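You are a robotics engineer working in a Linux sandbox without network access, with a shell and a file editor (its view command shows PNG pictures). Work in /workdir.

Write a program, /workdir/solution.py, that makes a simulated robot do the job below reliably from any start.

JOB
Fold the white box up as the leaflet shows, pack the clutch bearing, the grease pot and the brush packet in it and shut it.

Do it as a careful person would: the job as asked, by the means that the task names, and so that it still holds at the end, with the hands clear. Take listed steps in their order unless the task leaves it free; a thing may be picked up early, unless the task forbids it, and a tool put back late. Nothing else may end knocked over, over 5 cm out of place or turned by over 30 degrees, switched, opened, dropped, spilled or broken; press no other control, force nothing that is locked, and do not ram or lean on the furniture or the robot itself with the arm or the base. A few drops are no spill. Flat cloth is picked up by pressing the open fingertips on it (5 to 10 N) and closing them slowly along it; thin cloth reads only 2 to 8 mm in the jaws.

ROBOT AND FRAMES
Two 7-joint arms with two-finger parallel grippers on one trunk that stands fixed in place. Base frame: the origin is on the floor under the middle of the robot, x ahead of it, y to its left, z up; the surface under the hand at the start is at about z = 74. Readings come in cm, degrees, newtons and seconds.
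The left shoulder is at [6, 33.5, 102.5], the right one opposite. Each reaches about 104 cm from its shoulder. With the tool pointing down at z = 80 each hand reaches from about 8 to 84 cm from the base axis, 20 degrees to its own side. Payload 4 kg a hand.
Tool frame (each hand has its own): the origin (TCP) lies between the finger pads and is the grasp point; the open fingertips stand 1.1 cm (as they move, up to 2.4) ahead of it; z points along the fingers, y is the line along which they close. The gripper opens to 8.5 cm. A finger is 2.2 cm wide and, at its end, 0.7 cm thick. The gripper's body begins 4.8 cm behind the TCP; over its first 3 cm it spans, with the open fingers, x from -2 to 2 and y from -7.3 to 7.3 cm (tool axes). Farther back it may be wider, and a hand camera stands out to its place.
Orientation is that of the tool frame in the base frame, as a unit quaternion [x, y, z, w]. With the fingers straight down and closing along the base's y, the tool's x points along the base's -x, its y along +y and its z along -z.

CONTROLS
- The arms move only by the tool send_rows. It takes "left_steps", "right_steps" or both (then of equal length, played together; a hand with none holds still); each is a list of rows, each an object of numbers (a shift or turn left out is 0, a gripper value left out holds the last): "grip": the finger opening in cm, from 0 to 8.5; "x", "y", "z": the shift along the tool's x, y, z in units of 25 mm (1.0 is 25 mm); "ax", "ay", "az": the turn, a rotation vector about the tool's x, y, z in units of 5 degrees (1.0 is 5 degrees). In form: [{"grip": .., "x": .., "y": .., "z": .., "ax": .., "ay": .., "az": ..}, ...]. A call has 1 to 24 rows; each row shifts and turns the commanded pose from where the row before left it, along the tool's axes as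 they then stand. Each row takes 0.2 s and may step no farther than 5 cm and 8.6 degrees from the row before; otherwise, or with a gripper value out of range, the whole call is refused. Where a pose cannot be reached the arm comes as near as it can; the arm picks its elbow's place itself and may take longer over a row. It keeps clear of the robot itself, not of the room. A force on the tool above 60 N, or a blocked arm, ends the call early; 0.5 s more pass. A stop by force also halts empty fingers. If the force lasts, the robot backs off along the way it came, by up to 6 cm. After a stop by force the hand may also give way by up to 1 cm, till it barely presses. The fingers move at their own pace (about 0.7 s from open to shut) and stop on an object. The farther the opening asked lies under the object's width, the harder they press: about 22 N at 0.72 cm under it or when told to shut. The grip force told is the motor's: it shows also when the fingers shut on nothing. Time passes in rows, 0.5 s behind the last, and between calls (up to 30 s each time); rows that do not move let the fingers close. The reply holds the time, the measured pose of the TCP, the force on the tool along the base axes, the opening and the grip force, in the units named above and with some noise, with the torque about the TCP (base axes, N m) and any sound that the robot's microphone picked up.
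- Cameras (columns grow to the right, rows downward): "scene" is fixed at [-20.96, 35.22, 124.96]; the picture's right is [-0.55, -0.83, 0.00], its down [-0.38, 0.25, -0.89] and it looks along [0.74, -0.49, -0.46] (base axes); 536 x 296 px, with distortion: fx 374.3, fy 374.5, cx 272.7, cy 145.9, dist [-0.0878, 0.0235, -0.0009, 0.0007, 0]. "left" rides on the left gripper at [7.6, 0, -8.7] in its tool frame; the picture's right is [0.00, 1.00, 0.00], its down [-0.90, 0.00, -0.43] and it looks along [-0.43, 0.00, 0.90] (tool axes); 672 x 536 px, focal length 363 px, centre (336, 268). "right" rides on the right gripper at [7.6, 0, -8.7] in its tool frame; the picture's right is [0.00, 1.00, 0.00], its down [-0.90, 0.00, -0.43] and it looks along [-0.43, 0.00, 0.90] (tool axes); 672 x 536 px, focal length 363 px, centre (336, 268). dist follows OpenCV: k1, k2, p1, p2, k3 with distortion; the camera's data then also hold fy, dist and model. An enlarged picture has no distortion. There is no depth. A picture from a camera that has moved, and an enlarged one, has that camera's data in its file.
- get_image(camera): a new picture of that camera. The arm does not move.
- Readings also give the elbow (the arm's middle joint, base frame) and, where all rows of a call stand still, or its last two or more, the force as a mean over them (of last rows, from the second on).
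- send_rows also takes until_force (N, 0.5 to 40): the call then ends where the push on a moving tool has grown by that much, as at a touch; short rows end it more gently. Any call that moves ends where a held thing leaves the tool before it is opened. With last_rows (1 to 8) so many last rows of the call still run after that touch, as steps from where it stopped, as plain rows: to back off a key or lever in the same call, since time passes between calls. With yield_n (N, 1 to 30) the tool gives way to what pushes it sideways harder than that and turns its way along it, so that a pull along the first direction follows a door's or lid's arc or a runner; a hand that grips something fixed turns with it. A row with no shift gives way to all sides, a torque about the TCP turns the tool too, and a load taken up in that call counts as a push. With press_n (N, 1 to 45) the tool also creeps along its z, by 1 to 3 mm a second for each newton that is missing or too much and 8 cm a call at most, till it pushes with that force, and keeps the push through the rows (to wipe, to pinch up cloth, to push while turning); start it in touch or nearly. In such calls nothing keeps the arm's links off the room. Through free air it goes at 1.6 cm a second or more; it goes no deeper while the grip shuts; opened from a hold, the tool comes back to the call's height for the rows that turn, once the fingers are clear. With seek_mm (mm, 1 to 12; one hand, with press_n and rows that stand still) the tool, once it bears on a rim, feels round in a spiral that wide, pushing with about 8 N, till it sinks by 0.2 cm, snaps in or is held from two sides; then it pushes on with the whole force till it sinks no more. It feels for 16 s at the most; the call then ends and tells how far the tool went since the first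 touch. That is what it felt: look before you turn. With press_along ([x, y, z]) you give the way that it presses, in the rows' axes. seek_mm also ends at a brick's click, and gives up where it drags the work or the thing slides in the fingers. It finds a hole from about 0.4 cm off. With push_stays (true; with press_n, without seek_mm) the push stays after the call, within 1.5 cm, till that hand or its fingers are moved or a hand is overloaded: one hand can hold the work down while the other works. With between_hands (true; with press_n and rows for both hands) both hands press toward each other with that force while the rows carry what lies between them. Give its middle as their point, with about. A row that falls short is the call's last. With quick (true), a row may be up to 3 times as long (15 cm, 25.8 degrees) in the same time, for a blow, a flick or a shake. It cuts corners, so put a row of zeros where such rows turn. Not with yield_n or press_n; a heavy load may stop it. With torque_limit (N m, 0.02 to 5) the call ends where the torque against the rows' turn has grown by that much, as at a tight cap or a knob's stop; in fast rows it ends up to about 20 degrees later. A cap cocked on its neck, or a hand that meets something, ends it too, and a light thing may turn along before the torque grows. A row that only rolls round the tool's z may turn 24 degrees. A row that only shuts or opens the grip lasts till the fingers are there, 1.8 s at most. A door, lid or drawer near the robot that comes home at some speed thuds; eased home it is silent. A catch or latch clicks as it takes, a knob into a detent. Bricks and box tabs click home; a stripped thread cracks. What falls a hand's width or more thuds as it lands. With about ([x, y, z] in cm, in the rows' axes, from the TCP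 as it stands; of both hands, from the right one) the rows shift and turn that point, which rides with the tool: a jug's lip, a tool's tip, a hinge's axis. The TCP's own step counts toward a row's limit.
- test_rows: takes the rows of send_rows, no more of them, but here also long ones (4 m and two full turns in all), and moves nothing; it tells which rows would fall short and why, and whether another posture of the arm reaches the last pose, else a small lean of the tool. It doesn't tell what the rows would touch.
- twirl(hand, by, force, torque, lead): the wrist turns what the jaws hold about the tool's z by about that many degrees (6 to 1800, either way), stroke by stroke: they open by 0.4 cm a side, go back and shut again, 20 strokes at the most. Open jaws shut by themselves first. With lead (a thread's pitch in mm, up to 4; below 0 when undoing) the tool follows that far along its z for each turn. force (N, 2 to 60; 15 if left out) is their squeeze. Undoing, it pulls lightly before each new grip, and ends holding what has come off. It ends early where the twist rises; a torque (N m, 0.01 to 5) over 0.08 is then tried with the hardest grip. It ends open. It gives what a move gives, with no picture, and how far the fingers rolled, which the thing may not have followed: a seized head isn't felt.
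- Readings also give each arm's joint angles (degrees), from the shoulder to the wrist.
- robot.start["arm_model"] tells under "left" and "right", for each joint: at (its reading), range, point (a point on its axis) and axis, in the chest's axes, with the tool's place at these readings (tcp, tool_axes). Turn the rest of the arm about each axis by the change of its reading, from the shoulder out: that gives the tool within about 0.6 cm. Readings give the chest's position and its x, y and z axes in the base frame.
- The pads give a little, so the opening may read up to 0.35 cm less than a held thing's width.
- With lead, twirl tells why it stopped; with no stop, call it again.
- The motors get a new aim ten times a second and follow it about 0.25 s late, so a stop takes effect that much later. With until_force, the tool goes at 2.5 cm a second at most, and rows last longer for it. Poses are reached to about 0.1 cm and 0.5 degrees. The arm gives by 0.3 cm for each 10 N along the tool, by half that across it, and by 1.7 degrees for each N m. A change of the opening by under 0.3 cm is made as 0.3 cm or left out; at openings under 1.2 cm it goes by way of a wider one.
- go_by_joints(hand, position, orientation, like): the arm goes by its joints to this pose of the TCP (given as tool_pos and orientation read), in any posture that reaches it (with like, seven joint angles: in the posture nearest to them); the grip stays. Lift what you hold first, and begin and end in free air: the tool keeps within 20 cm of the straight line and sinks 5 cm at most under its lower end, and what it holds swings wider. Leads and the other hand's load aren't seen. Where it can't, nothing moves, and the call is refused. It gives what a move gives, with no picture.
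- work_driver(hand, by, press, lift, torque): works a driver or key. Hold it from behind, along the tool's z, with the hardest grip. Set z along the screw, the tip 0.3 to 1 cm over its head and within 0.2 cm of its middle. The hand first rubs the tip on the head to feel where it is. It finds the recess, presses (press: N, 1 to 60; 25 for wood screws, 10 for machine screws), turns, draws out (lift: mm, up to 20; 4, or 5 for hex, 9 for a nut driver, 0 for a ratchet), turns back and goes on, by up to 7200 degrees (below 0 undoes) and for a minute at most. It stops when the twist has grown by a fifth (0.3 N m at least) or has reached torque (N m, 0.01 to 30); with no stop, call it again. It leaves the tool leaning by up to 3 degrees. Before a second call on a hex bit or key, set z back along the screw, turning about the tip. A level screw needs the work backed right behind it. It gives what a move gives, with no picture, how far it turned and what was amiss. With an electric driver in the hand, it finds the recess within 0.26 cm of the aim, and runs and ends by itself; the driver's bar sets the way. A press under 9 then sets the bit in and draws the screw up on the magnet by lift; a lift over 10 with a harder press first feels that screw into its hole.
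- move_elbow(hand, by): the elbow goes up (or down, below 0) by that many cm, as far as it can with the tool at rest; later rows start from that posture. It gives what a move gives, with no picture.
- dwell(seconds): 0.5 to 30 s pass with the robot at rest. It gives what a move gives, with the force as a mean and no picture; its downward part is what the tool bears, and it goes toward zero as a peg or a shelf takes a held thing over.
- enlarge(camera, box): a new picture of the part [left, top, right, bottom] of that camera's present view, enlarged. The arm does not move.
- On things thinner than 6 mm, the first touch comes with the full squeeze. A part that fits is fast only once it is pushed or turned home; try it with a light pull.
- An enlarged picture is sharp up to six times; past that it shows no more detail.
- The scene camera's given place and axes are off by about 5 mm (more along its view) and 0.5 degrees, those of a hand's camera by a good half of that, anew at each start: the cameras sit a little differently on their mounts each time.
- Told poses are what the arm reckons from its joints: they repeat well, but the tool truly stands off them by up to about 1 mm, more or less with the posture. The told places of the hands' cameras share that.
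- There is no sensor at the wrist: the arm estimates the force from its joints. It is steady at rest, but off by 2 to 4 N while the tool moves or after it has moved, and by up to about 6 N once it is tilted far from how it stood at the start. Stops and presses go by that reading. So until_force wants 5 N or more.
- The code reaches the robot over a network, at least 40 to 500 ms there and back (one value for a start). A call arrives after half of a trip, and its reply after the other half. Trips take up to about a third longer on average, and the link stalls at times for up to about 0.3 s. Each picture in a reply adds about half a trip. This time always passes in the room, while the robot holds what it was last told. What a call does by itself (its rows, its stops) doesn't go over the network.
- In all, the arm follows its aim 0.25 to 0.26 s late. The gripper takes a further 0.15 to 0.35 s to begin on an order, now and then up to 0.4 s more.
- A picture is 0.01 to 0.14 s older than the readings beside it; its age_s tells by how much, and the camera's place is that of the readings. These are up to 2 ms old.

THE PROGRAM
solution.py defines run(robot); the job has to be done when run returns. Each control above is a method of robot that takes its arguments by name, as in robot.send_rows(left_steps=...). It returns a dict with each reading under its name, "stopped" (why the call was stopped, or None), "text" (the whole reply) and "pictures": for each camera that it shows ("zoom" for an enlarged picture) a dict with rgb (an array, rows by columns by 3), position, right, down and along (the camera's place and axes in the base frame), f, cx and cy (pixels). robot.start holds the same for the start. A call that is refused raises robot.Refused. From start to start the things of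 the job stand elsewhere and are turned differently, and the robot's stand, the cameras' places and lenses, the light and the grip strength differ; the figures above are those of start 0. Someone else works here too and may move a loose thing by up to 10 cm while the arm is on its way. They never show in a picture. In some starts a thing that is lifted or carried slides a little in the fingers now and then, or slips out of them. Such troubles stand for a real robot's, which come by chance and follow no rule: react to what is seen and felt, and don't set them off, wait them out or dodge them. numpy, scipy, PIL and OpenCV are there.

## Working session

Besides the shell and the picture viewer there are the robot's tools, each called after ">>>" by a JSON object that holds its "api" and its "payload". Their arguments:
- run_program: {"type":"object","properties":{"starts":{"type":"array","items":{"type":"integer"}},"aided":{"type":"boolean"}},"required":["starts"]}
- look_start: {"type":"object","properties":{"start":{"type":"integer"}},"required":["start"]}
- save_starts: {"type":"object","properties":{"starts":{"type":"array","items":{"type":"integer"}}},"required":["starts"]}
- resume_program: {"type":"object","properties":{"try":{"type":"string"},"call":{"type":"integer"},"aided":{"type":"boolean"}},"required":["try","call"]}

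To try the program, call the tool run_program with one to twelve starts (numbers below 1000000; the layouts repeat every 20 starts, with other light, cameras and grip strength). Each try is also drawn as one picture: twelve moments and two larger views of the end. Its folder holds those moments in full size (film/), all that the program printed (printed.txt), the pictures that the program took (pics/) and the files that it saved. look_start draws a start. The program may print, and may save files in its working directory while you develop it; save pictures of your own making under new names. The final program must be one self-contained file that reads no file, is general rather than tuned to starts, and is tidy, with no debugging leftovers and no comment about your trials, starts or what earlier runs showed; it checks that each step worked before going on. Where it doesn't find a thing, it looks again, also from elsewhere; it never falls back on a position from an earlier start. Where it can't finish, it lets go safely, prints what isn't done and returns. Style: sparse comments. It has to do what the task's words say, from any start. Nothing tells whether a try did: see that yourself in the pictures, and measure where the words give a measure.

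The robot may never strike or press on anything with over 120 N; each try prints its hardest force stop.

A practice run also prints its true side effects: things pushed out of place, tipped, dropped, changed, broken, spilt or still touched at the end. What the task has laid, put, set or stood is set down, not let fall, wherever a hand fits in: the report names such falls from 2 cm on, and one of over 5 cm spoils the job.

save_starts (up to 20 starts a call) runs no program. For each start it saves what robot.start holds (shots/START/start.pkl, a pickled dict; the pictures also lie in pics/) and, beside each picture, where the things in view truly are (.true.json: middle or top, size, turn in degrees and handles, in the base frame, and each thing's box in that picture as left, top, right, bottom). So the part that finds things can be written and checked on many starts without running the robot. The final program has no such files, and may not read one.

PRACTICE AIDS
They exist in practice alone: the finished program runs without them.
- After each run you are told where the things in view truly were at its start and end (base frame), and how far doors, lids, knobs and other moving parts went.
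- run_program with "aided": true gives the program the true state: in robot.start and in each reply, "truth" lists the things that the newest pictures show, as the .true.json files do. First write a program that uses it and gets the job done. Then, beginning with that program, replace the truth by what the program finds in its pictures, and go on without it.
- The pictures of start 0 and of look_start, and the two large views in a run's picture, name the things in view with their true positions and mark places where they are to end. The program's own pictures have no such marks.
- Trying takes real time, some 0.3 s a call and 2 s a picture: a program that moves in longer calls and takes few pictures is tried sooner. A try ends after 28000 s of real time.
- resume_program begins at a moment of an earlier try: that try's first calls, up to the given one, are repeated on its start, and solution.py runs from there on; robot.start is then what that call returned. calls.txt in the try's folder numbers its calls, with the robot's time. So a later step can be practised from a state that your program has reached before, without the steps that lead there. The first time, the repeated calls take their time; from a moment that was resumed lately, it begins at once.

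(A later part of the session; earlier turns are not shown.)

>>> {"api": "run_program", "payload": {"starts": [0,1,3,4,5,7,9,11], "aided": true}}

```text
start 0: the program ran to its end; ended at 677 s after 312 calls; force stops 0; side effects: none; picture: runs/052_start0/film.png
truly, at the start (base frame, cm): white box middle [38.1, -9.7, 74.1], turned -71.0 degrees; clutch bearing middle [32.6, 7.3, 74.9], turned -85.0 degrees; white box inside top [38.3, -9.7, 74.3], turned -71.0 degrees; grease pot middle [38.8, 14.3, 74.9], turned 98.0 degrees; brush packet middle [48.2, 14.6, 74.9], turned 7.0 degrees; white box right back ear middle [50.9, -15.6, 74.1], turned to 0.0 degrees (shut 90.0, open 0.0); white box right side middle [41.3, -19.0, 74.1], turned to 0.0 degrees (shut 90.0, open 0.0); white box right lid wing middle [60.2, -11.4, 74.1], turned to 0.0 degrees (shut 90.0, open 0.0); white box back wall middle [47.8, -6.4, 74.1], turned to -0.0 degrees (shut 90.0, open 0.0); white box right front ear middle [31.4, -22.4, 74.1], turned to -0.0 degrees (shut 90.0, open 0.0); box leaflet middle [59.9, -46.5, 87.3], turned -86.0 degrees; white box lid middle [57.0, -3.2, 74.1], turned to 0.0 degrees (shut 90.0, open 0.0); white box left lid wing middle [54.4, 5.2, 74.1], turned to 0.0 degrees (shut 90.0, open 0.0); white box front wall middle [28.4, -13.1, 74.1], turned to -0.0 degrees (shut 90.0, open 0.0); white box left back ear middle [44.5, 2.8, 74.1], turned to 0.0 degrees (shut 90.0, open 0.0); red t-shirt middle [59.1, 42.9, 79.3], its own corners (two of the hem, then the upper outer ends) [[68.5, 40.2, 74.2], [63.7, 42.1, 74.1], [68.9, 51.1, 75.3], [66.9, 47.7, 74.4]], the middle of its top edge [56.6, 42.7, 83.3], 11% lying open
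truly, at the end (base frame, cm): white box inside top [39.8, 2.0, 74.3], turned -87.0 degrees; white box right lid wing middle [40.2, -5.3, 76.5], turned to 87.4 degrees (shut 90.0, open 0.0); white box right side middle [40.0, -5.7, 76.3], turned to 89.8 degrees (shut 90.0, open 0.0); white box left lid wing middle [39.5, 9.3, 76.5], turned to 87.3 degrees (shut 90.0, open 0.0); white box left side middle [39.2, 9.6, 76.3], turned to 89.6 degrees (shut 90.0, open 0.0); white box lid middle [40.1, 2.0, 78.1], turned to 91.5 degrees (shut 90.0, open 0.0); white box wall top middle [31.8, 1.6, 78.4], turned to 81.9 degrees (shut 90.0, open 0.0); white box back wall middle [47.7, 2.4, 76.3], turned to 90.6 degrees (shut 90.0, open 0.0); white box lid flap middle [32.8, 1.7, 76.2], turned to 100.0 degrees (shut 90.0, open 0.0); white box inner wall middle [32.1, 1.6, 76.4], turned to 97.1 degrees (shut 90.0, open 0.0); white box front wall middle [31.4, 1.6, 76.3], turned to 89.4 degrees (shut 90.0, open 0.0); red t-shirt middle [59.1, 42.9, 79.3], its own corners (two of the hem, then the upper outer ends) [[68.5, 40.2, 74.2], [63.7, 42.1, 74.1], [68.9, 51.1, 75.3], [66.9, 47.7, 74.4]], the middle of its top edge [56.6, 42.7, 83.3], 11% lying open; box leaflet middle [59.9, -46.5, 87.3], turned -86.0 degrees
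truly, parts that move: white box right back ear turns from 90 (shut) to 0 (open) degrees: 0 at the start, -52.3 to 147.1 on the way, 90 at the end; white box right side turns from 90 (shut) to 0 (open) degrees: 0 at the start, 0 to 152.5 on the way, 89.8 at the end; white box right lid wing turns from 90 (shut) to 0 (open) degrees: 0 at the start, 0 to 99.8 on the way, 87.4 at the end; white box back wall turns from 90 (shut) to 0 (open) degrees: -0 at the start, -0.3 to 90.6 on the way, 90.6 at the end; white box right front ear turns from 90 (shut) to 0 (open) degrees: -0 at the start, -52.4 to 149.6 on the way, 89.5 at the end; white box lid turns from 90 (shut) to 0 (open) degrees: 0 at the start, -3.7 to 91.5 on the way, 91.5 at the end; white box left lid wing turns from 90 (shut) to 0 (open) degrees: 0 at the start, 0 to 94.4 on the way, 87.3 at the end; white box front wall turns from 90 (shut) to 0 (open) degrees: -0 at the start, -0 to 90.4 on the way, 89.4 at the end
Trying to make room: stopped in row 2 (left hand): the held thing left the tool.
The box is folded, packed and shut.

start 1: the program ran to its end; ended at 712 s after 297 calls; force stops 0; side effects: none; picture: runs/052_start1/film.png
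truly, at the start (base frame, cm): white box middle [43.5, -15.5, 74.1], turned -86.0 degrees; clutch bearing middle [37.6, 4.8, 74.9], turned -81.0 degrees; white box inside top [43.7, -15.4, 74.3], turned -86.0 degrees; grease pot middle [46.2, 7.5, 74.9], turned 108.0 degrees; brush packet middle [55.8, 3.2, 74.9], turned 14.0 degrees; white box right back ear middle [54.4, -24.4, 74.1], turned to 0.0 degrees (shut 90.0, open 0.0); box leaflet middle [70.0, -51.3, 87.3], turned -91.0 degrees; white box right lid wing middle [64.4, -22.7, 74.1], turned to 0.0 degrees (shut 90.0, open 0.0); white box right side middle [44.3, -25.2, 74.1], turned to 0.0 degrees (shut 90.0, open 0.0); white box left back ear middle [53.0, -5.0, 74.1], turned to 0.0 degrees (shut 90.0, open 0.0); white box back wall middle [53.8, -14.7, 74.1], turned to -0.0 degrees (shut 90.0, open 0.0); white box left lid wing middle [63.1, -5.1, 74.1], turned to 0.0 degrees (shut 90.0, open 0.0); white box left side middle [42.8, -5.7, 74.1], turned to 0.0 degrees (shut 90.0, open 0.0); white box lid middle [63.5, -13.9, 74.1], turned to 0.0 degrees (shut 90.0, open 0.0); white box right front ear middle [33.8, -26.0, 74.1], turned to -0.0 degrees (shut 90.0, open 0.0); red t-shirt middle [64.1, 37.9, 79.3], its own corners (two of the hem, then the upper outer ends) [[73.6, 35.2, 74.2], [68.7, 37.0, 74.1], [73.9, 46.1, 75.3], [71.9, 42.7, 74.4]], the middle of its top edge [61.6, 37.7, 83.3], 11% lying open
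truly, at the end (base frame, cm): white box inside top [39.3, 1.2, 74.3], turned -89.0 degrees; white box left lid wing middle [39.3, 8.5, 76.4], turned to 87.4 degrees (shut 90.0, open 0.0); white box left side middle [39.1, 8.9, 76.3], turned to 89.7 degrees (shut 90.0, open 0.0); white box right side middle [39.2, -6.4, 76.3], turned to 89.6 degrees (shut 90.0, open 0.0); white box right lid wing middle [39.5, -6.1, 76.4], turned to 87.4 degrees (shut 90.0, open 0.0); white box lid middle [39.6, 1.2, 78.0], turned to 92.0 degrees (shut 90.0, open 0.0); white box back wall middle [47.3, 1.3, 76.3], turned to 90.6 degrees (shut 90.0, open 0.0); white box wall top middle [31.3, 1.1, 78.4], turned to 81.8 degrees (shut 90.0, open 0.0); white box lid flap middle [32.4, 1.1, 76.0], turned to 100.5 degrees (shut 90.0, open 0.0); white box inner wall middle [31.7, 1.1, 76.4], turned to 97.1 degrees (shut 90.0, open 0.0); white box front wall middle [31.0, 1.1, 76.3], turned to 89.4 degrees (shut 90.0, open 0.0); red t-shirt middle [64.1, 37.9, 79.3], its own corners (two of the hem, then the upper outer ends) [[73.6, 35.2, 74.2], [68.7, 37.0, 74.1], [73.9, 46.1, 75.3], [71.9, 42.7, 74.4]], the middle of its top edge [61.6, 37.7, 83.3], 11% lying open
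truly, parts that move: white box right back ear turns from 90 (shut) to 0 (open) degrees: 0 at the start, -55.5 to 146.9 on the way, 90 at the end; white box right lid wing turns from 90 (shut) to 0 (open) degrees: 0 at the start, 0 to 98.5 on the way, 87.4 at the end; white box right side turns from 90 (shut) to 0 (open) degrees: 0 at the start, 0 to 153.4 on the way, 89.6 at the end; white box left back ear turns from 90 (shut) to 0 (open) degrees: 0 at the start, -47.4 to 150 on the way, 90 at the end; white box back wall turns from 90 (shut) to 0 (open) degrees: -0 at the start, -0.3 to 90.7 on the way, 90.6 at the end; white box left lid wing turns from 90 (shut) to 0 (open) degrees: 0 at the start, 0 to 93.5 on the way, 87.4 at the end; white box left side turns from 90 (shut) to 0 (open) degrees: 0 at the start, 0 to 151.2 on the way, 89.7 at the end; white box lid turns from 90 (shut) to 0 (open) degrees: 0 at the start, -48.3 to 92 on the way, 92 at the end
Trying to bring the lid within reach: the tray did not follow the hand.
The box is folded, packed and shut.

start 3: the program ran to its end; ended at 645 s after 334 calls; force stops 1, the hardest at 60 N; side effects: none; picture: runs/052_start3/film.png
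truly, at the start (base frame, cm): white box middle [39.9, -20.8, 74.1], turned -78.0 degrees; clutch bearing middle [32.6, 4.5, 74.9], turned -89.0 degrees; white box inside top [40.0, -20.8, 74.3], turned -78.0 degrees; grease pot middle [43.4, 2.1, 74.9], turned 73.0 degrees; brush packet middle [50.6, 1.4, 74.9], turned -24.0 degrees; red t-shirt middle [59.1, 32.9, 79.3], its own corners (two of the hem, then the upper outer ends) [[68.5, 30.2, 74.2], [63.7, 32.1, 74.1], [68.9, 41.1, 75.3], [66.9, 37.7, 74.4]], the middle of its top edge [56.6, 32.7, 83.3], 11% lying open; white box right side middle [42.0, -30.4, 74.1], turned to 0.0 degrees (shut 90.0, open 0.0); white box right back ear middle [51.9, -28.2, 74.1], turned to 0.0 degrees (shut 90.0, open 0.0); white box back wall middle [49.9, -18.6, 74.1], turned to -0.0 degrees (shut 90.0, open 0.0); white box right front ear middle [31.7, -32.6, 74.1], turned to -0.0 degrees (shut 90.0, open 0.0); white box front wall middle [29.8, -23.0, 74.1], turned to -0.0 degrees (shut 90.0, open 0.0); white box right lid wing middle [61.6, -25.1, 74.1], turned to 0.0 degrees (shut 90.0, open 0.0); white box wall top middle [27.4, -23.6, 74.1], turned to 0.0 degrees (shut 90.0, open 0.0); white box lid middle [59.4, -16.5, 74.1], turned to 0.0 degrees (shut 90.0, open 0.0); white box left side middle [37.8, -11.3, 74.1], turned to 0.0 degrees (shut 90.0, open 0.0); white box left lid wing middle [57.8, -7.9, 74.1], turned to 0.0 degrees (shut 90.0, open 0.0)
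truly, at the end (base frame, cm): white box middle [40.1, 0.1, 74.1], turned -90.0 degrees; clutch bearing middle [43.4, 0.0, 75.2], turned -29.0 degrees; white box inside top [40.3, 0.1, 74.3], turned -90.0 degrees; grease pot middle [41.9, 16.2, 74.9], turned 43.0 degrees; brush packet middle [39.8, 28.0, 74.9], turned -90.0 degrees; white box right side middle [40.1, -7.6, 76.3], turned to 90.3 degrees (shut 90.0, open 0.0); white box left side middle [40.1, 7.7, 76.3], turned to 90.1 degrees (shut 90.0, open 0.0); white box wall top middle [32.3, 0.1, 78.4], turned to 81.1 degrees (shut 90.0, open 0.0); white box left front ear middle [32.3, 5.1, 76.2], turned to 89.5 degrees (shut 90.0, open 0.0); white box inner wall middle [32.6, 0.1, 76.4], turned to 97.8 degrees (shut 90.0, open 0.0); white box front wall middle [31.9, 0.1, 76.3], turned to 89.4 degrees (shut 90.0, open 0.0); white box left back ear middle [48.2, 5.4, 76.2], turned to 82.5 degrees (shut 90.0, open 0.0); white box right back ear middle [48.3, -5.2, 76.2], turned to 82.3 degrees (shut 90.0, open 0.0); white box back wall middle [50.4, 0.1, 74.1], turned to 0.0 degrees (shut 90.0, open 0.0); white box right lid wing middle [60.4, -8.1, 75.4], turned to 52.4 degrees (shut 90.0, open 0.0); white box lid middle [60.1, 0.1, 74.2], turned to -0.0 degrees (shut 90.0, open 0.0)
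truly, parts that move: white box right side turns from 90 (shut) to 0 (open) degrees: 0 at the start, 0 to 152.2 on the way, 90.3 at the end; white box right back ear turns from 90 (shut) to 0 (open) degrees: 0 at the start, -51.1 to 147.3 on the way, 82.3 at the end; white box back wall turns from 90 (shut) to 0 (open) degrees: -0 at the start, -0.1 to -0 on the way, 0 at the end; white box right front ear turns from 90 (shut) to 0 (open) degrees: -0 at the start, -51.2 to 148.7 on the way, 89.5 at the end; white box front wall turns from 90 (shut) to 0 (open) degrees: -0 at the start, -0 to 90.7 on the way, 89.4 at the end; white box right lid wing turns from 90 (shut) to 0 (open) degrees: 0 at the start, 0 to 96.4 on the way, 52.4 at the end; white box wall top turns from 90 (shut) to 0 (open) degrees: 0 at the start, 0 to 98.3 on the way, 81.1 at the end; white box lid turns from 90 (shut) to 0 (open) degrees: 0 at the start, 0 to 0.1 on the way, -0 at the end
Trying to stand a side up: stopped in row 4 (right hand): the force on the tool passed its limit at 60 N (the readings are from after the stop).
Trying to pack the clutch bearing: the clutch bearing does not lie in its place.
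Trying to pack the clutch bearing: the clutch bearing does not lie in its place.
Trying to pack the clutch bearing: the clutch bearing is not to be seen.

start 4: the program ran to its end; ended at 677 s after 332 calls; force stops 0; side effects: none; picture: runs/052_start4/film.png
truly, at the start (base frame, cm): white box middle [43.9, -13.9, 74.1], turned -93.0 degrees; clutch bearing middle [38.2, 7.2, 74.9], turned -96.0 degrees; white box inside top [44.1, -13.9, 74.3], turned -93.0 degrees; grease pot middle [45.5, 6.6, 74.9], turned 104.0 degrees; brush packet middle [53.5, 9.8, 74.9], turned -26.0 degrees; white box right back ear middle [53.5, -24.2, 74.1], turned to 0.0 degrees (shut 90.0, open 0.0); white box right lid wing middle [63.7, -23.9, 74.1], turned to 0.0 degrees (shut 90.0, open 0.0); white box right side middle [43.3, -23.7, 74.1], turned to 0.0 degrees (shut 90.0, open 0.0); white box back wall middle [54.2, -14.5, 74.1], turned to -0.0 degrees (shut 90.0, open 0.0); white box lid middle [63.9, -15.1, 74.1], turned to 0.0 degrees (shut 90.0, open 0.0); box leaflet middle [66.8, -53.1, 87.3], turned -89.0 degrees; white box left back ear middle [54.7, -4.8, 74.1], turned to 0.0 degrees (shut 90.0, open 0.0); red t-shirt middle [64.1, 38.0, 79.3], its own corners (two of the hem, then the upper outer ends) [[73.5, 35.2, 74.2], [68.7, 37.1, 74.1], [73.9, 46.1, 75.3], [71.9, 42.7, 74.4]], the middle of its top edge [61.6, 37.7, 83.3], 11% lying open; white box left side middle [44.5, -4.2, 74.1], turned to 0.0 degrees (shut 90.0, open 0.0); white box lid flap middle [73.2, -15.6, 74.1], turned to 0.0 degrees (shut 90.0, open 0.0); white box right front ear middle [32.9, -23.0, 74.1], turned to -0.0 degrees (shut 90.0, open 0.0)
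truly, at the end (base frame, cm): white box inside top [39.5, 0.4, 74.3], turned -91.0 degrees; white box right lid wing middle [39.4, -6.8, 76.5], turned to 87.3 degrees (shut 90.0, open 0.0); white box right side middle [39.2, -7.2, 76.3], turned to 89.2 degrees (shut 90.0, open 0.0); white box left lid wing middle [39.8, 7.7, 76.5], turned to 87.3 degrees (shut 90.0, open 0.0); white box left side middle [39.5, 8.1, 76.3], turned to 89.2 degrees (shut 90.0, open 0.0); white box lid middle [39.8, 0.4, 78.1], turned to 91.1 degrees (shut 90.0, open 0.0); white box wall top middle [31.5, 0.6, 78.4], turned to 81.7 degrees (shut 90.0, open 0.0); white box back wall middle [47.5, 0.3, 76.3], turned to 90.6 degrees (shut 90.0, open 0.0); white box lid flap middle [32.5, 0.6, 76.3], turned to 100.5 degrees (shut 90.0, open 0.0); white box inner wall middle [31.9, 0.6, 76.4], turned to 97.2 degrees (shut 90.0, open 0.0); white box front wall middle [31.2, 0.6, 76.3], turned to 89.4 degrees (shut 90.0, open 0.0); red t-shirt middle [64.1, 38.0, 79.3], its own corners (two of the hem, then the upper outer ends) [[73.5, 35.2, 74.2], [68.7, 37.1, 74.1], [73.9, 46.1, 75.3], [71.9, 42.7, 74.4]], the middle of its top edge [61.6, 37.7, 83.3], 11% lying open
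truly, parts that move: white box right back ear turns from 90 (shut) to 0 (open) degrees: 0 at the start, -60.5 to 149.1 on the way, 90 at the end; white box right lid wing turns from 90 (shut) to 0 (open) degrees: 0 at the start, 0 to 97.7 on the way, 87.3 at the end; white box right side turns from 90 (shut) to 0 (open) degrees: 0 at the start, 0 to 154.9 on the way, 89.2 at the end; white box back wall turns from 90 (shut) to 0 (open) degrees: -0 at the start, -0.2 to 90.6 on the way, 90.6 at the end; white box lid turns from 90 (shut) to 0 (open) degrees: 0 at the start, -9.4 to 91.1 on the way, 91.1 at the end; white box left back ear turns from 90 (shut) to 0 (open) degrees: 0 at the start, -30.2 to 148 on the way, 90 at the end; white box left side turns from 90 (shut) to 0 (open) degrees: 0 at the start, 0 to 147 on the way, 89.2 at the end; white box lid flap turns from 90 (shut) to 0 (open) degrees: 0 at the start, 0 to 169.2 on the way, 100.5 at the end
Trying to make room: the brush packet is not in the fingers.
Trying to shut the lid: the lid did not stay flush with its wings inside.
Trying to shut the lid: the lid did not stay flush with its wings inside.
Trying to shut the lid: the lid did not stay flush with its wings inside.

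start 5: the program ran to its end; ended at 680 s after 315 calls; force stops 0; side effects: none; picture: runs/052_start5/film.png
truly, at the start (base frame, cm): white box middle [50.3, -0.1, 74.1], turned -69.0 degrees; clutch bearing middle [42.5, 24.4, 74.9], turned -94.0 degrees; white box inside top [50.5, -0.1, 74.3], turned -69.0 degrees; grease pot middle [52.2, 21.6, 74.9], turned 123.0 degrees; brush packet middle [62.1, 22.9, 74.9], turned 20.0 degrees; white box inner wall middle [36.2, -5.5, 74.1], turned to 0.0 degrees (shut 90.0, open 0.0); white box wall top middle [38.4, -4.6, 74.1], turned to 0.0 degrees (shut 90.0, open 0.0); white box front wall middle [40.7, -3.8, 74.1], turned to -0.0 degrees (shut 90.0, open 0.0); white box right front ear middle [44.0, -13.0, 74.1], turned to -0.0 degrees (shut 90.0, open 0.0); white box left front ear middle [37.1, 5.3, 74.1], turned to -0.0 degrees (shut 90.0, open 0.0); white box right side middle [53.8, -9.3, 74.1], turned to 0.0 degrees (shut 90.0, open 0.0); white box left side middle [46.9, 9.0, 74.1], turned to 0.0 degrees (shut 90.0, open 0.0); white box left back ear middle [56.4, 12.6, 74.1], turned to 0.0 degrees (shut 90.0, open 0.0); white box back wall middle [59.9, 3.5, 74.1], turned to -0.0 degrees (shut 90.0, open 0.0); white box right back ear middle [63.3, -5.6, 74.1], turned to 0.0 degrees (shut 90.0, open 0.0); white box left lid wing middle [66.2, 15.3, 74.1], turned to 0.0 degrees (shut 90.0, open 0.0)
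truly, at the end (base frame, cm): white box inside top [40.2, 9.6, 74.3], turned -91.0 degrees; white box right lid wing middle [40.1, 2.3, 76.5], turned to 87.4 degrees (shut 90.0, open 0.0); white box right side middle [39.8, 1.9, 76.3], turned to 89.7 degrees (shut 90.0, open 0.0); white box left lid wing middle [40.4, 16.9, 76.5], turned to 87.3 degrees (shut 90.0, open 0.0); white box left side middle [40.1, 17.3, 76.3], turned to 89.2 degrees (shut 90.0, open 0.0); white box lid middle [40.4, 9.6, 78.1], turned to 91.2 degrees (shut 90.0, open 0.0); white box back wall middle [48.1, 9.4, 76.3], turned to 90.6 degrees (shut 90.0, open 0.0); white box wall top middle [32.1, 9.7, 78.4], turned to 82.2 degrees (shut 90.0, open 0.0); white box lid flap middle [33.2, 9.7, 76.2], turned to 101.0 degrees (shut 90.0, open 0.0); white box inner wall middle [32.5, 9.7, 76.4], turned to 96.7 degrees (shut 90.0, open 0.0); white box front wall middle [31.8, 9.7, 76.3], turned to 89.3 degrees (shut 90.0, open 0.0); red t-shirt middle [69.1, 52.9, 79.3], its own corners (two of the hem, then the upper outer ends) [[78.6, 50.2, 74.2], [73.7, 52.0, 74.1], [78.9, 61.1, 75.3], [76.9, 57.7, 74.4]], the middle of its top edge [66.6, 52.7, 83.3], 11% lying open
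truly, parts that move: white box inner wall turns from 90 (shut) to 0 (open) degrees: 0 at the start, 0 to 109.3 on the way, 96.7 at the end; white box wall top turns from 90 (shut) to 0 (open) degrees: 0 at the start, 0 to 98.1 on the way, 82.2 at the end; white box front wall turns from 90 (shut) to 0 (open) degrees: -0 at the start, -0 to 90.4 on the way, 89.3 at the end; white box right front ear turns from 90 (shut) to 0 (open) degrees: -0 at the start, -55.6 to 90.2 on the way, 89.5 at the end; white box left front ear turns from 90 (shut) to 0 (open) degrees: -0 at the start, -56.5 to 146.4 on the way, 89.5 at the end; white box right side turns from 90 (shut) to 0 (open) degrees: 0 at the start, 0 to 153.5 on the way, 89.7 at the end; white box left side turns from 90 (shut) to 0 (open) degrees: 0 at the start, 0 to 153.7 on the way, 89.2 at the end; white box left back ear turns from 90 (shut) to 0 (open) degrees: 0 at the start, -56.5 to 147 on the way, 90 at the end
Trying to pack the brush packet: the brush packet is not in the fingers.
The box is folded, packed and shut.

start 7: the program ran to its end; ended at 639 s after 289 calls; force stops 0; side effects: none; picture: runs/052_start7/film.png
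truly, at the start (base frame, cm): white box middle [47.4, -0.3, 74.1], turned -91.0 degrees; clutch bearing middle [38.8, 20.5, 74.9], turned -108.0 degrees; white box inside top [47.6, -0.3, 74.3], turned -91.0 degrees; grease pot middle [46.3, 19.7, 74.9], turned 86.0 degrees; brush packet middle [54.8, 24.9, 74.9], turned -33.0 degrees; white box right side middle [47.2, -10.1, 74.1], turned to 0.0 degrees (shut 90.0, open 0.0); white box right front ear middle [36.7, -9.8, 74.1], turned to -0.0 degrees (shut 90.0, open 0.0); white box front wall middle [37.1, 0.0, 74.1], turned to -0.0 degrees (shut 90.0, open 0.0); white box wall top middle [34.7, 0.0, 74.1], turned to 0.0 degrees (shut 90.0, open 0.0); white box right back ear middle [57.4, -10.3, 74.1], turned to 0.0 degrees (shut 90.0, open 0.0); white box back wall middle [57.7, -0.5, 74.1], turned to -0.0 degrees (shut 90.0, open 0.0); white box inner wall middle [32.3, 0.1, 74.1], turned to 0.0 degrees (shut 90.0, open 0.0); white box left side middle [47.6, 9.5, 74.1], turned to 0.0 degrees (shut 90.0, open 0.0); white box left front ear middle [37.2, 9.7, 74.1], turned to -0.0 degrees (shut 90.0, open 0.0); white box left back ear middle [57.8, 9.2, 74.1], turned to 0.0 degrees (shut 90.0, open 0.0); white box right lid wing middle [67.5, -9.6, 74.1], turned to 0.0 degrees (shut 90.0, open 0.0)
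truly, at the end (base frame, cm): white box right lid wing middle [40.0, 3.0, 76.6], turned to 87.4 degrees (shut 90.0, open 0.0); white box right side middle [39.7, 2.6, 76.3], turned to 89.8 degrees (shut 90.0, open 0.0); white box left lid wing middle [40.0, 17.5, 76.6], turned to 87.3 degrees (shut 90.0, open 0.0); white box left side middle [39.8, 17.9, 76.3], turned to 89.5 degrees (shut 90.0, open 0.0); white box lid middle [40.2, 10.2, 78.2], turned to 90.4 degrees (shut 90.0, open 0.0); white box wall top middle [31.9, 10.3, 78.4], turned to 80.9 degrees (shut 90.0, open 0.0); white box back wall middle [47.9, 10.2, 76.3], turned to 90.6 degrees (shut 90.0, open 0.0); white box lid flap middle [32.9, 10.3, 76.4], turned to 98.6 degrees (shut 90.0, open 0.0); white box inner wall middle [32.3, 10.3, 76.4], turned to 98.0 degrees (shut 90.0, open 0.0); white box front wall middle [31.6, 10.3, 76.3], turned to 89.4 degrees (shut 90.0, open 0.0); red t-shirt middle [64.1, 52.9, 79.3], its own corners (two of the hem, then the upper outer ends) [[73.6, 50.2, 74.2], [68.7, 52.0, 74.1], [73.9, 61.1, 75.3], [71.9, 57.7, 74.4]], the middle of its top edge [61.6, 52.7, 83.3], 11% lying open; box leaflet middle [64.4, -38.0, 87.3], turned -91.0 degrees
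truly, parts that move: white box right side turns from 90 (shut) to 0 (open) degrees: 0 at the start, 0 to 149.9 on the way, 89.8 at the end; white box right front ear turns from 90 (shut) to 0 (open) degrees: -0 at the start, -42.6 to 149.6 on the way, 89.5 at the end; white box front wall turns from 90 (shut) to 0 (open) degrees: -0 at the start, -0 to 90.6 on the way, 89.4 at the end; white box wall top turns from 90 (shut) to 0 (open) degrees: 0 at the start, 0 to 98.3 on the way, 80.9 at the end; white box right back ear turns from 90 (shut) to 0 (open) degrees: 0 at the start, -42.5 to 148.2 on the way, 90 at the end; white box back wall turns from 90 (shut) to 0 (open) degrees: -0 at the start, -0.2 to 90.6 on the way, 90.6 at the end; white box inner wall turns from 90 (shut) to 0 (open) degrees: 0 at the start, 0 to 109.4 on the way, 98 at the end; white box left side turns from 90 (shut) to 0 (open) degrees: 0 at the start, 0 to 153.3 on the way, 89.5 at the end
The box is folded, packed and shut.

start 9: the program ran to its end; ended at 700 s after 289 calls; force stops 0; side effects: none; picture: runs/052_start9/film.png
truly, at the start (base frame, cm): white box middle [44.1, -13.1, 74.1], turned -102.0 degrees; clutch bearing middle [37.6, 9.2, 74.9], turned -110.0 degrees; white box inside top [44.3, -13.1, 74.3], turned -102.0 degrees; grease pot middle [45.7, 2.5, 74.9], turned 78.0 degrees; brush packet middle [54.4, 2.5, 74.9], turned -6.0 degrees; white box right side middle [42.1, -22.7, 74.1], turned to 0.0 degrees (shut 90.0, open 0.0); white box right front ear middle [31.9, -20.5, 74.1], turned to -0.0 degrees (shut 90.0, open 0.0); red t-shirt middle [64.1, 37.9, 79.3], its own corners (two of the hem, then the upper outer ends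) [[73.6, 35.2, 74.2], [68.7, 37.0, 74.1], [73.9, 46.1, 75.3], [71.9, 42.7, 74.4]], the middle of its top edge [61.6, 37.7, 83.3], 11% lying open; white box front wall middle [34.0, -11.0, 74.1], turned to -0.0 degrees (shut 90.0, open 0.0); white box right back ear middle [52.1, -24.7, 74.1], turned to 0.0 degrees (shut 90.0, open 0.0); white box back wall middle [54.2, -15.2, 74.1], turned to -0.0 degrees (shut 90.0, open 0.0); white box wall top middle [31.7, -10.5, 74.1], turned to 0.0 degrees (shut 90.0, open 0.0); white box left side middle [46.1, -3.5, 74.1], turned to 0.0 degrees (shut 90.0, open 0.0); white box inner wall middle [29.3, -10.0, 74.1], turned to 0.0 degrees (shut 90.0, open 0.0); white box left back ear middle [56.1, -5.7, 74.1], turned to 0.0 degrees (shut 90.0, open 0.0); white box left front ear middle [35.9, -1.4, 74.1], turned to -0.0 degrees (shut 90.0, open 0.0)
truly, at the end (base frame, cm): white box middle [39.3, 1.6, 74.1], turned -90.0 degrees; white box inside top [39.5, 1.6, 74.3], turned -90.0 degrees; white box left lid wing middle [39.5, 8.9, 76.5], turned to 87.3 degrees (shut 90.0, open 0.0); white box left side middle [39.3, 9.3, 76.3], turned to 89.7 degrees (shut 90.0, open 0.0); white box right lid wing middle [39.5, -5.7, 76.5], turned to 87.3 degrees (shut 90.0, open 0.0); white box right side middle [39.3, -6.1, 76.3], turned to 89.2 degrees (shut 90.0, open 0.0); white box lid middle [39.7, 1.6, 78.1], turned to 91.0 degrees (shut 90.0, open 0.0); white box back wall middle [47.4, 1.6, 76.3], turned to 90.6 degrees (shut 90.0, open 0.0); white box wall top middle [31.4, 1.6, 78.4], turned to 81.7 degrees (shut 90.0, open 0.0); white box lid flap middle [32.4, 1.6, 76.3], turned to 100.1 degrees (shut 90.0, open 0.0);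 white box inner wall middle [31.8, 1.6, 76.4], turned to 97.3 degrees (shut 90.0, open 0.0); white box front wall middle [31.1, 1.6, 76.3], turned to 89.4 degrees (shut 90.0, open 0.0); red t-shirt middle [64.1, 37.9, 79.3], its own corners (two of the hem, then the upper outer ends) [[73.6, 35.2, 74.2], [68.7, 37.0, 74.1], [73.9, 46.1, 75.3], [71.9, 42.7, 74.4]], the middle of its top edge [61.6, 37.7, 83.3], 11% lying open
truly, parts that move: white box right side turns from 90 (shut) to 0 (open) degrees: 0 at the start, 0 to 151.8 on the way, 89.2 at the end; white box right front ear turns from 90 (shut) to 0 (open) degrees: -0 at the start, -49.6 to 146.8 on the way, 89.5 at the end; white box front wall turns from 90 (shut) to 0 (open) degrees: -0 at the start, -0 to 90.6 on the way, 89.4 at the end; white box right back ear turns from 90 (shut) to 0 (open) degrees: 0 at the start, -49.5 to 145.8 on the way, 90 at the end; white box back wall turns from 90 (shut) to 0 (open) degrees: -0 at the start, -0.2 to 90.6 on the way, 90.6 at the end; white box wall top turns from 90 (shut) to 0 (open) degrees: 0 at the start, 0 to 97.9 on the way, 81.7 at the end; white box left side turns from 90 (shut) to 0 (open) degrees: 0 at the start, 0 to 153.4 on the way, 89.7 at the end; white box inner wall turns from 90 (shut) to 0 (open) degrees: 0 at the start, -0.1 to 108.7 on the way, 97.3 at the end
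The box is folded, packed and shut.

start 11: the program ran to its end; ended at 594 s after 290 calls; force stops 0; side effects: none; picture: runs/052_start11/film.png
truly, at the start (base frame, cm): white box middle [41.9, -14.4, 74.1], turned -87.0 degrees; clutch bearing middle [32.0, 7.1, 74.9], turned -94.0 degrees; white box inside top [42.1, -14.3, 74.3], turned -87.0 degrees; grease pot middle [41.0, 10.9, 74.9], turned 93.0 degrees; brush packet middle [50.4, 7.6, 74.9], turned 14.0 degrees; white box right back ear middle [52.7, -23.5, 74.1], turned to 0.0 degrees (shut 90.0, open 0.0); white box right lid wing middle [62.7, -22.0, 74.1], turned to 0.0 degrees (shut 90.0, open 0.0); white box back wall middle [52.2, -13.8, 74.1], turned to -0.0 degrees (shut 90.0, open 0.0); white box right side middle [42.5, -24.1, 74.1], turned to 0.0 degrees (shut 90.0, open 0.0); white box lid middle [61.9, -13.2, 74.1], turned to 0.0 degrees (shut 90.0, open 0.0); box leaflet middle [63.3, -46.9, 87.3], turned -79.0 degrees; white box left back ear middle [51.6, -4.1, 74.1], turned to 0.0 degrees (shut 90.0, open 0.0); white box lid flap middle [71.2, -12.7, 74.1], turned to 0.0 degrees (shut 90.0, open 0.0); white box left lid wing middle [61.7, -4.4, 74.1], turned to 0.0 degrees (shut 90.0, open 0.0); white box right front ear middle [32.1, -24.7, 74.1], turned to -0.0 degrees (shut 90.0, open 0.0); white box left side middle [41.4, -4.6, 74.1], turned to 0.0 degrees (shut 90.0, open 0.0)
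truly, at the end (base frame, cm): white box inside top [40.0, 1.6, 74.3], turned -88.0 degrees; white box left lid wing middle [39.9, 8.9, 76.4], turned to 87.3 degrees (shut 90.0, open 0.0); white box left side middle [39.6, 9.3, 76.3], turned to 89.3 degrees (shut 90.0, open 0.0); white box right side middle [40.0, -6.0, 76.3], turned to 89.8 degrees (shut 90.0, open 0.0); white box right lid wing middle [40.3, -5.6, 76.4], turned to 87.4 degrees (shut 90.0, open 0.0); white box lid middle [40.3, 1.6, 78.0], turned to 91.9 degrees (shut 90.0, open 0.0); white box back wall middle [48.0, 1.8, 76.3], turned to 90.6 degrees (shut 90.0, open 0.0); white box wall top middle [32.0, 1.4, 78.4], turned to 81.3 degrees (shut 90.0, open 0.0); white box inner wall middle [32.4, 1.4, 76.4], turned to 97.6 degrees (shut 90.0, open 0.0); white box lid flap middle [33.0, 1.4, 76.1], turned to 98.3 degrees (shut 90.0, open 0.0); white box front wall middle [31.7, 1.4, 76.3], turned to 89.4 degrees (shut 90.0, open 0.0); red t-shirt middle [59.1, 42.9, 79.3], its own corners (two of the hem, then the upper outer ends) [[68.6, 40.2, 74.2], [63.7, 42.0, 74.1], [68.9, 51.1, 75.3], [66.9, 47.7, 74.4]], the middle of its top edge [56.6, 42.7, 83.3], 11% lying open; box leaflet middle [63.3, -46.9, 87.3], turned -79.0 degrees
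truly, parts that move: white box right back ear turns from 90 (shut) to 0 (open) degrees: 0 at the start, -49.1 to 147.1 on the way, 90 at the end; white box right lid wing turns from 90 (shut) to 0 (open) degrees: 0 at the start, 0 to 97.8 on the way, 87.4 at the end; white box back wall turns from 90 (shut) to 0 (open) degrees: -0 at the start, -0.3 to 90.6 on the way, 90.6 at the end; white box right side turns from 90 (shut) to 0 (open) degrees: 0 at the start, 0 to 151.6 on the way, 89.8 at the end; white box lid turns from 90 (shut) to 0 (open) degrees: 0 at the start, -31.9 to 91.9 on the way, 91.9 at the end; white box left back ear turns from 90 (shut) to 0 (open) degrees: 0 at the start, -65.8 to 147.1 on the way, 90 at the end; white box lid flap turns from 90 (shut) to 0 (open) degrees: 0 at the start, 0 to 169.3 on the way, 98.3 at the end; white box left lid wing turns from 90 (shut) to 0 (open) degrees: 0 at the start, 0 to 99.4 on the way, 87.3 at the end
The box is folded, packed and shut.
```

```bash
cd /workdir; for d in $(ls -d runs/052_*); do echo "## $d"; grep -h "TROUBLE\|END\|note#\|! off\|refused\| lid [0-9]*/\|reopen" $d/log.txt | sed -E 's/ +/ /g' | cut -c1-170; done
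```

```text
## runs/052_start0
54 TROUBLE stopped in row 2 (left hand): the held thing left the tool L[39.2 22.3 2.7] F[-1 -2 -1] R[32.0 -19.6 29.9] F[1 1 1] box[38.1 -9.7]19
353 reopen 2.60 2.45 L[-7.1 0.1 1.4] F[-1 0 2] FW=89 IW=74 LFE=90 LS=90 RFE=90 RS=90 WT=81 box[0.0 0.1]0
676 see#312 [ 0.15 -0.09 -0.11] sh 0.59 lid 92/92 LLW 88/87 RLW 88/87 
676 END BW=91 LBE=90 LFE=90 LLW=87 LS=90 lid=92 RBE=90 RFE=90 RLW=87 RS=90 WT=82 box[-0.1 0.1]0
## runs/052_start1
376 TROUBLE the tray did not follow the hand L[-5.4 0.4 14.6] F[-1 2 -2] R[3.4 22.4 13.8] F[1 -0 -0] FW=89 IW=98 LBE=84 LFE=90 LS=90 RBE=83 RFE=90 RS=90 WT=81 box[2.4 0.1
710 see#297 [ 0.08 -0.04 -0.61] sh 0.43 lid 93/92 LLW 88/87 RLW 88/87 
710 see#297 far [ 0.08 -0.07 -0.59] sh 0.48 lid 93/92 LLW 88/87 RLW 88/87 
710 see#297 far [ 0.08 -0.07 -0.59] sh 0.48 lid 93/92 LLW 88/87 RLW 88/87 
710 END BW=91 LBE=90 LFE=90 LLW=87 LS=90 lid=92 RBE=90 RFE=90 RLW=87 RS=90 WT=82 box[-0.1 0.1]1
## runs/052_start11
 ! off left 0.41 [17.6, 34.4, -5.2, 86.4, 4.0, 60.1, -24.8] []
594 see#290 [ 0.15 -0. -0.71] sh 0.51 lid 93/92 LLW 88/87 RLW 88/87 
594 see#290 far [ 0.15 0.01 -0.72] sh 0.52 lid 93/92 LLW 88/87 RLW 88/87 
594 see#290 far [ 0.15 0.01 -0.72] sh 0.52 lid 93/92 LLW 88/87 RLW 88/87 
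594 END BW=91 LBE=90 LFE=90 LLW=87 LS=89 lid=92 RBE=90 RFE=90 RLW=87 RS=90 WT=81 box[-0.2 -0.0]1
## runs/052_start3
 note#88 stops so far: 1, the hardest at 60 N
169 TROUBLE stopped in row 4 (right hand): the force on the tool passed its limit at 60 N (the readings are from after the stop) L[0.2 12.0 0.0] F[-0 1 1] R[0.5 -2.5 0.4]
 note#89 stops so far: 1, the hardest at 60 N
 note#90 stops so far: 1, the hardest at 60 N
 note#91 stops so far: 1, the hardest at 60 N
 note#92 stops so far: 1, the hardest at 60 N
 note#93 stops so far: 1, the hardest at 60 N
 note#94 stops so far: 1, the hardest at 60 N
 note#97 stops so far: 1, the hardest at 60 N
 note#98 stops so far: 1, the hardest at 60 N
 note#99 stops so far: 1, the hardest at 60 N
 note#100 stops so far: 1, the hardest at 60 N
 note#101 stops so far: 1, the hardest at 60 N
 note#103 stops so far: 1, the hardest at 60 N
 note#104 stops so far: 1, the hardest at 60 N
 note#105 stops so far: 1, the hardest at 60 N
 note#106 stops so far: 1, the hardest at 60 N
 note#107 stops so far: 1, the hardest at 60 N
 note#108 stops so far: 1, the hardest at 60 N
 note#109 stops so far: 1, the hardest at 60 N
 note#110 stops so far: 1, the hardest at 60 N
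 note#112 stops so far: 1, the hardest at 60 N
 note#114 stops so far: 1, the hardest at 60 N
 note#116 stops so far: 1, the hardest at 60 N
 note#118 stops so far: 1, the hardest at 60 N
 note#119 stops so far: 1, the hardest at 60 N
 note#121 stops so far: 1, the hardest at 60 N
 note#122 stops so far: 1, the hardest at 60 N
 note#123 stops so far: 1, the hardest at 60 N
 note#124 stops so far: 1, the hardest at 60 N
 note#125 stops so far: 1, the hardest at 60 N
 note#126 stops so far: 1, the hardest at 60 N
 note#127 stops so far: 1, the hardest at 60 N
 note#128 stops so far: 1, the hardest at 60 N
 note#130 stops so far: 1, the hardest at 60 N
 note#132 stops so far: 1, the hardest at 60 N
 note#133 stops so far: 1, the hardest at 60 N
 note#135 stops so far: 1, the hardest at 60 N
 note#136 stops so far: 1, the hardest at 60 N
 note#137 stops so far: 1, the hardest at 60 N
 note#138 stops so far: 1, the hardest at 60 N
 note#140 stops so far: 1, the hardest at 60 N
 note#141 stops so far: 1, the hardest at 60 N
 note#142 stops so far: 1, the hardest at 60 N
 note#143 stops so far: 1, the hardest at 60 N
 note#144 stops so far: 1, the hardest at 60 N
 note#146 stops so far: 1, the hardest at 60 N
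 note#147 stops so far: 1, the hardest at 60 N
 note#148 stops so far: 1, the hardest at 60 N
 note#149 stops so far: 1, the hardest at 60 N
 note#150 stops so far: 1, the hardest at 60 N
 note#151 stops so far: 1, the hardest at 60 N
 note#153 stops so far: 1, the hardest at 60 N
 note#155 stops so far: 1, the hardest at 60 N
 note#156 stops so far: 1, the hardest at 60 N
 note#158 stops so far: 1, the hardest at 60 N
 note#159 stops so far: 1, the hardest at 60 N
 note#160 stops so far: 1, the hardest at 60 N
 note#161 stops so far: 1, the hardest at 60 N
 note#162 stops so far: 1, the hardest at 60 N
 note#163 stops so far: 1, the hardest at 60 N
 note#164 stops so far: 1, the hardest at 60 N
 note#165 stops so far: 1, the hardest at 60 N
 note#166 stops so far: 1, the hardest at 60 N
 note#167 stops so far: 1, the hardest at 60 N
 note#168 stops so far: 1, the hardest at 60 N
 note#170 stops so far: 1, the hardest at 60 N
 note#171 stops so far: 1, the hardest at 60 N
 note#172 stops so far: 1, the hardest at 60 N
 note#173 stops so far: 1, the hardest at 60 N
 note#174 stops so far: 1, the hardest at 60 N
 note#175 stops so far: 1, the hardest at 60 N
 note#176 stops so far: 1, the hardest at 60 N
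 note#177 stops so far: 1, the hardest at 60 N
 note#179 stops so far: 1, the hardest at 60 N
 note#180 stops so far: 1, the hardest at 60 N
 note#181 stops so far: 1, the hardest at 60 N
 note#182 stops so far: 1, the hardest at 60 N
 note#183 stops so far: 1, the hardest at 60 N
 note#185 stops so far: 1, the hardest at 60 N
 note#186 stops so far: 1, the hardest at 60 N
 note#187 stops so far: 1, the hardest at 60 N
 note#188 stops so far: 1, the hardest at 60 N
 note#189 stops so far: 1, the hardest at 60 N
 note#190 stops so far: 1, the hardest at 60 N
 note#191 stops so far: 1, the hardest at 60 N
 note#192 stops so far: 1, the hardest at 60 N
 note#194 stops so far: 1, the hardest at 60 N
 note#196 stops so far: 1, the hardest at 60 N
 note#197 stops so far: 1, the hardest at 60 N
 note#198 stops so far: 1, the hardest at 60 N
 note#199 stops so far: 1, the hardest at 60 N
 note#200 stops so far: 1, the hardest at 60 N
 note#201 stops so far: 1, the hardest at 60 N
 note#202 stops so far: 1, the hardest at 60 N
 note#204 stops so far: 1, the hardest at 60 N
 note#205 stops so far: 1, the hardest at 60 N
 note#206 stops so far: 1, the hardest at 60 N
 note#207 stops so far: 1, the hardest at 60 N
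 note#208 stops so far: 1, the hardest at 60 N
 note#209 stops so far: 1, the hardest at 60 N
 note#210 stops so far: 1, the hardest at 60 N
 note#211 stops so far: 1, the hardest at 60 N
 note#213 stops so far: 1, the hardest at 60 N
 note#215 stops so far: 1, the hardest at 60 N
 note#216 stops so far: 1, the hardest at 60 N
 note#217 stops so far: 1, the hardest at 60 N
 note#218 stops so far: 1, the hardest at 60 N
 note#219 stops so far: 1, the hardest at 60 N
 note#220 stops so far: 1, the hardest at 60 N
 note#221 stops so far: 1, the hardest at 60 N
 ! off left 0.32 [21.6, 54.4, -25.0, 52.4, 20.8, 77.0, 47.6] ['stops so far: 1, the hardest at 60 N']
 note#223 stops so far: 1, the hardest at 60 N
 note#224 stops so far: 1, the hardest at 60 N
 note#225 stops so far: 1, the hardest at 60 N
 note#226 stops so far: 1, the hardest at 60 N
 note#227 stops so far: 1, the hardest at 60 N
 note#228 stops so far: 1, the hardest at 60 N
 note#229 stops so far: 1, the hardest at 60 N
 note#230 stops so far: 1, the hardest at 60 N
 note#232 stops so far: 1, the hardest at 60 N
 note#234 stops so far: 1, the hardest at 60 N
 note#235 stops so far: 1, the hardest at 60 N
 note#236 stops so far: 1, the hardest at 60 N
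 note#237 stops so far: 1, the hardest at 60 N
 note#238 stops so far: 1, the hardest at 60 N
 note#239 stops so far: 1, the hardest at 60 N
 note#240 stops so far: 1, the hardest at 60 N
 note#241 stops so far: 1, the hardest at 60 N
 note#243 stops so far: 1, the hardest at 60 N
 note#244 stops so far: 1, the hardest at 60 N
 note#246 stops so far: 1, the hardest at 60 N
 note#247 stops so far: 1, the hardest at 60 N
 note#248 stops so far: 1, the hardest at 60 N
 note#249 stops so far: 1, the hardest at 60 N
 note#250 stops so far: 1, the hardest at 60 N
 note#251 stops so far: 1, the hardest at 60 N
 note#252 stops so far: 1, the hardest at 60 N
 note#253 stops so far: 1, the hardest at 60 N
 note#254 stops so far: 1, the hardest at 60 N
 note#255 stops so far: 1, the hardest at 60 N
524 TROUBLE the clutch bearing does not lie in its place L[-0.1 -0.3 15.0] F[2 -0 0] R[-7.8 -22.1 13.9] F[0 0 0] FW=89 IW=98 LBE=82 LFE=90 LS=90 RBE=82 RFE=90 RS=90 WT=81
 note#257 stops so far: 1, the hardest at 60 N
 note#258 stops so far: 1, the hardest at 60 N
 note#259 stops so far: 1, the hardest at 60 N
 note#260 stops so far: 1, the hardest at 60 N
 note#261 stops so far: 1, the hardest at 60 N
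 note#262 stops so far: 1, the hardest at 60 N
 note#263 stops so far: 1, the hardest at 60 N
 note#266 stops so far: 1, the hardest at 60 N
 note#267 stops so far: 1, the hardest at 60 N
 note#268 stops so far: 1, the hardest at 60 N
 note#270 stops so far: 1, the hardest at 60 N
 note#272 stops so far: 1, the hardest at 60 N
 note#274 stops so far: 1, the hardest at 60 N
 note#276 stops so far: 1, the hardest at 60 N
 note#278 stops so far: 1, the hardest at 60 N
 note#280 stops so far: 1, the hardest at 60 N
 note#282 stops so far: 1, the hardest at 60 N
 note#284 stops so far: 1, the hardest at 60 N
 note#286 stops so far: 1, the hardest at 60 N
 note#288 stops so far: 1, the hardest at 60 N
 note#290 stops so far: 1, the hardest at 60 N
 note#292 stops so far: 1, the hardest at 60 N
 note#293 stops so far: 1, the hardest at 60 N
 note#294 stops so far: 1, the hardest at 60 N
 note#295 stops so far: 1, the hardest at 60 N
 note#296 stops so far: 1, the hardest at 60 N
 note#297 stops so far: 1, the hardest at 60 N
 note#298 stops so far: 1, the hardest at 60 N
 note#299 stops so far: 1, the hardest at 60 N
 note#300 stops so far: 1, the hardest at 60 N
595 TROUBLE the clutch bearing does not lie in its place L[0.2 -0.2 15.0] F[-1 -0 1] R[-8.0 -22.1 13.9] F[1 0 1] FW=89 IW=98 LBE=82 LFE=90 LS=90 RBE=82 RFE=90 RS=90 WT=81
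 note#302 stops so far: 1, the hardest at 60 N
 note#303 stops so far: 1, the hardest at 60 N
 note#304 stops so far: 1, the hardest at 60 N
 note#305 stops so far: 1, the hardest at 60 N
 note#306 stops so far: 1, the hardest at 60 N
 note#307 stops so far: 1, the hardest at 60 N
 note#308 stops so far: 1, the hardest at 60 N
 note#311 stops so far: 1, the hardest at 60 N
 note#312 stops so far: 1, the hardest at 60 N
 note#313 stops so far: 1, the hardest at 60 N
 note#315 stops so far: 1, the hardest at 60 N
 note#317 stops so far: 1, the hardest at 60 N
 note#319 stops so far: 1, the hardest at 60 N
 note#321 stops so far: 1, the hardest at 60 N
 note#323 stops so far: 1, the hardest at 60 N
 note#325 stops so far: 1, the hardest at 60 N
 note#327 stops so far: 1, the hardest at 60 N
 note#329 stops so far: 1, the hardest at 60 N
 note#331 stops so far: 1, the hardest at 60 N
 note#333 stops so far: 1, the hardest at 60 N
644 TROUBLE the clutch bearing is not to be seen L[37.3 9.8 24.1] F[0 1 1] R[32.0 -21.8 14.0] F[1 0 0] FW=89 IW=98 LBE=82 LFE=90 LLW=51 LS=90 RBE=82 RFE=90 RS=90 WT=81 bo
## runs/052_start4
31 TROUBLE the brush packet is not in the fingers L[53.5 9.7 0.5] F[0 0 -2] R[32.0 -22.0 29.8] F[1 0 -1] box[43.9 -13.9]-3
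594 see#300 [ 0.06 3.14 -0.23] sh 0.37 lid 81/91 LLW 88/87 RLW 26/87 
594 see#300 far [ 0.08 3.36 -0.46] sh 0.41 lid 92/91 LLW 88/87 RLW -0/87 
594 see#300 far [ 0.08 3.36 -0.46] sh 0.41 lid 92/91 LLW 88/87 RLW -0/87 
594 TROUBLE the lid did not stay flush with its wings inside L[2.2 12.3 20.1] F[1 1 -1] R[3.1 -19.5 20.0] F[-0 1 -1] BW=91 LBE=90 LFE=90 LLW=87 LS=89 lid=91 RBE=90 RFE=90
635 see#316 [ 0.05 3.26 -0.22] sh 0.35 lid 85/91 LLW 88/87 RLW 19/87 
635 see#316 far [ 0.04 3.26 -0.22] sh 0.35 lid 85/91 LLW 88/87 RLW 19/87 
635 see#316 far [ 0.04 3.26 -0.22] sh 0.35 lid 85/91 LLW 88/87 RLW 19/87 
635 TROUBLE the lid did not stay flush with its wings inside L[2.1 16.1 20.0] F[1 0 -3] R[2.1 -15.8 20.1] F[0 0 -2] BW=91 LBE=90 LLW=87 LS=89 lid=91 LF=100 RBE=90 RFE=90 
677 see#332 [ 0.06 3.42 -0.28] sh 0.40 lid 92/91 LLW 88/87 RLW 0/87 
677 see#332 far [ 0.08 3.14 -0.44] sh 0.38 lid 84/91 LLW 88/87 RLW 20/87 
677 see#332 far [ 0.08 3.14 -0.44] sh 0.38 lid 84/91 LLW 88/87 RLW 20/87 
677 TROUBLE the lid did not stay flush with its wings inside L[1.9 14.9 20.0] F[-0 0 -2] R[2.1 -17.1 20.1] F[2 1 -3] BW=91 LBE=90 LFE=90 LLW=87 LS=89 lid=91 RBE=90 RFE=90
## runs/052_start5
550 TROUBLE the brush packet is not in the fingers L[62.5 30.0 0.4] F[-0 2 -1] R[32.0 -12.1 14.0] F[-0 0 1] FW=89 IW=97 LBE=82 LLW=52 LS=90 LF=101 RS=90 WT=82 box[40.8 9.
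679 see#315 [ 0.01 -0.29 0.06] sh 0.51 lid 93/91 LLW 88/87 RLW 88/87 
679 see#315 far [ 0.01 -0.33 0.06] sh 0.48 lid 92/91 LLW 88/87 RLW 88/87 
679 see#315 far [ 0.08 3.33 -0.12] sh 0.39 lid 92/91 LLW 88/87 RLW 0/87 
679 END BW=91 IW=97 LBE=90 LFE=90 LLW=87 LS=89 lid=91 LF=101 RLW=87 RS=90 WT=82 box[-0.0 0.3]-0
## runs/052_start7
 ! off left 0.31 [-11.8, 6.7, -13.5, 130.8, 1.9, 42.6, -3.4] []
638 see#289 [ 0.06 -0.06 -0.41] sh 0.54 lid 93/90 LLW 88/87 RLW 88/87 
638 see#289 far [ 0.06 -0.06 -0.42] sh 0.53 lid 93/90 LLW 88/87 RLW 88/87 
638 see#289 far [ 0.06 -0.06 -0.42] sh 0.53 lid 93/90 LLW 88/87 RLW 88/87 
638 END BW=91 FW=89 IW=98 LFE=90 LLW=87 LS=90 lid=90 LF=99 RLW=87 RS=90 WT=81 box[-0.1 0.1]0
## runs/052_start9
698 see#289 [ 0.12 -0.13 0.13] sh 0.50 lid 93/91 LLW 88/87 RLW 88/87 
698 see#289 far [ 0.1 -0.13 0.37] sh 0.53 lid 92/91 LLW 88/87 RLW 88/87 
698 see#289 far [0.1 3.33 0.3 ] sh 0.44 lid 92/91 LLW 88/87 RLW 0/87 
698 END BW=91 LBE=90 LFE=90 LLW=87 LS=90 lid=91 RBE=90 RFE=90 RLW=87 RS=89 WT=82 box[-0.1 0.1]-0
```

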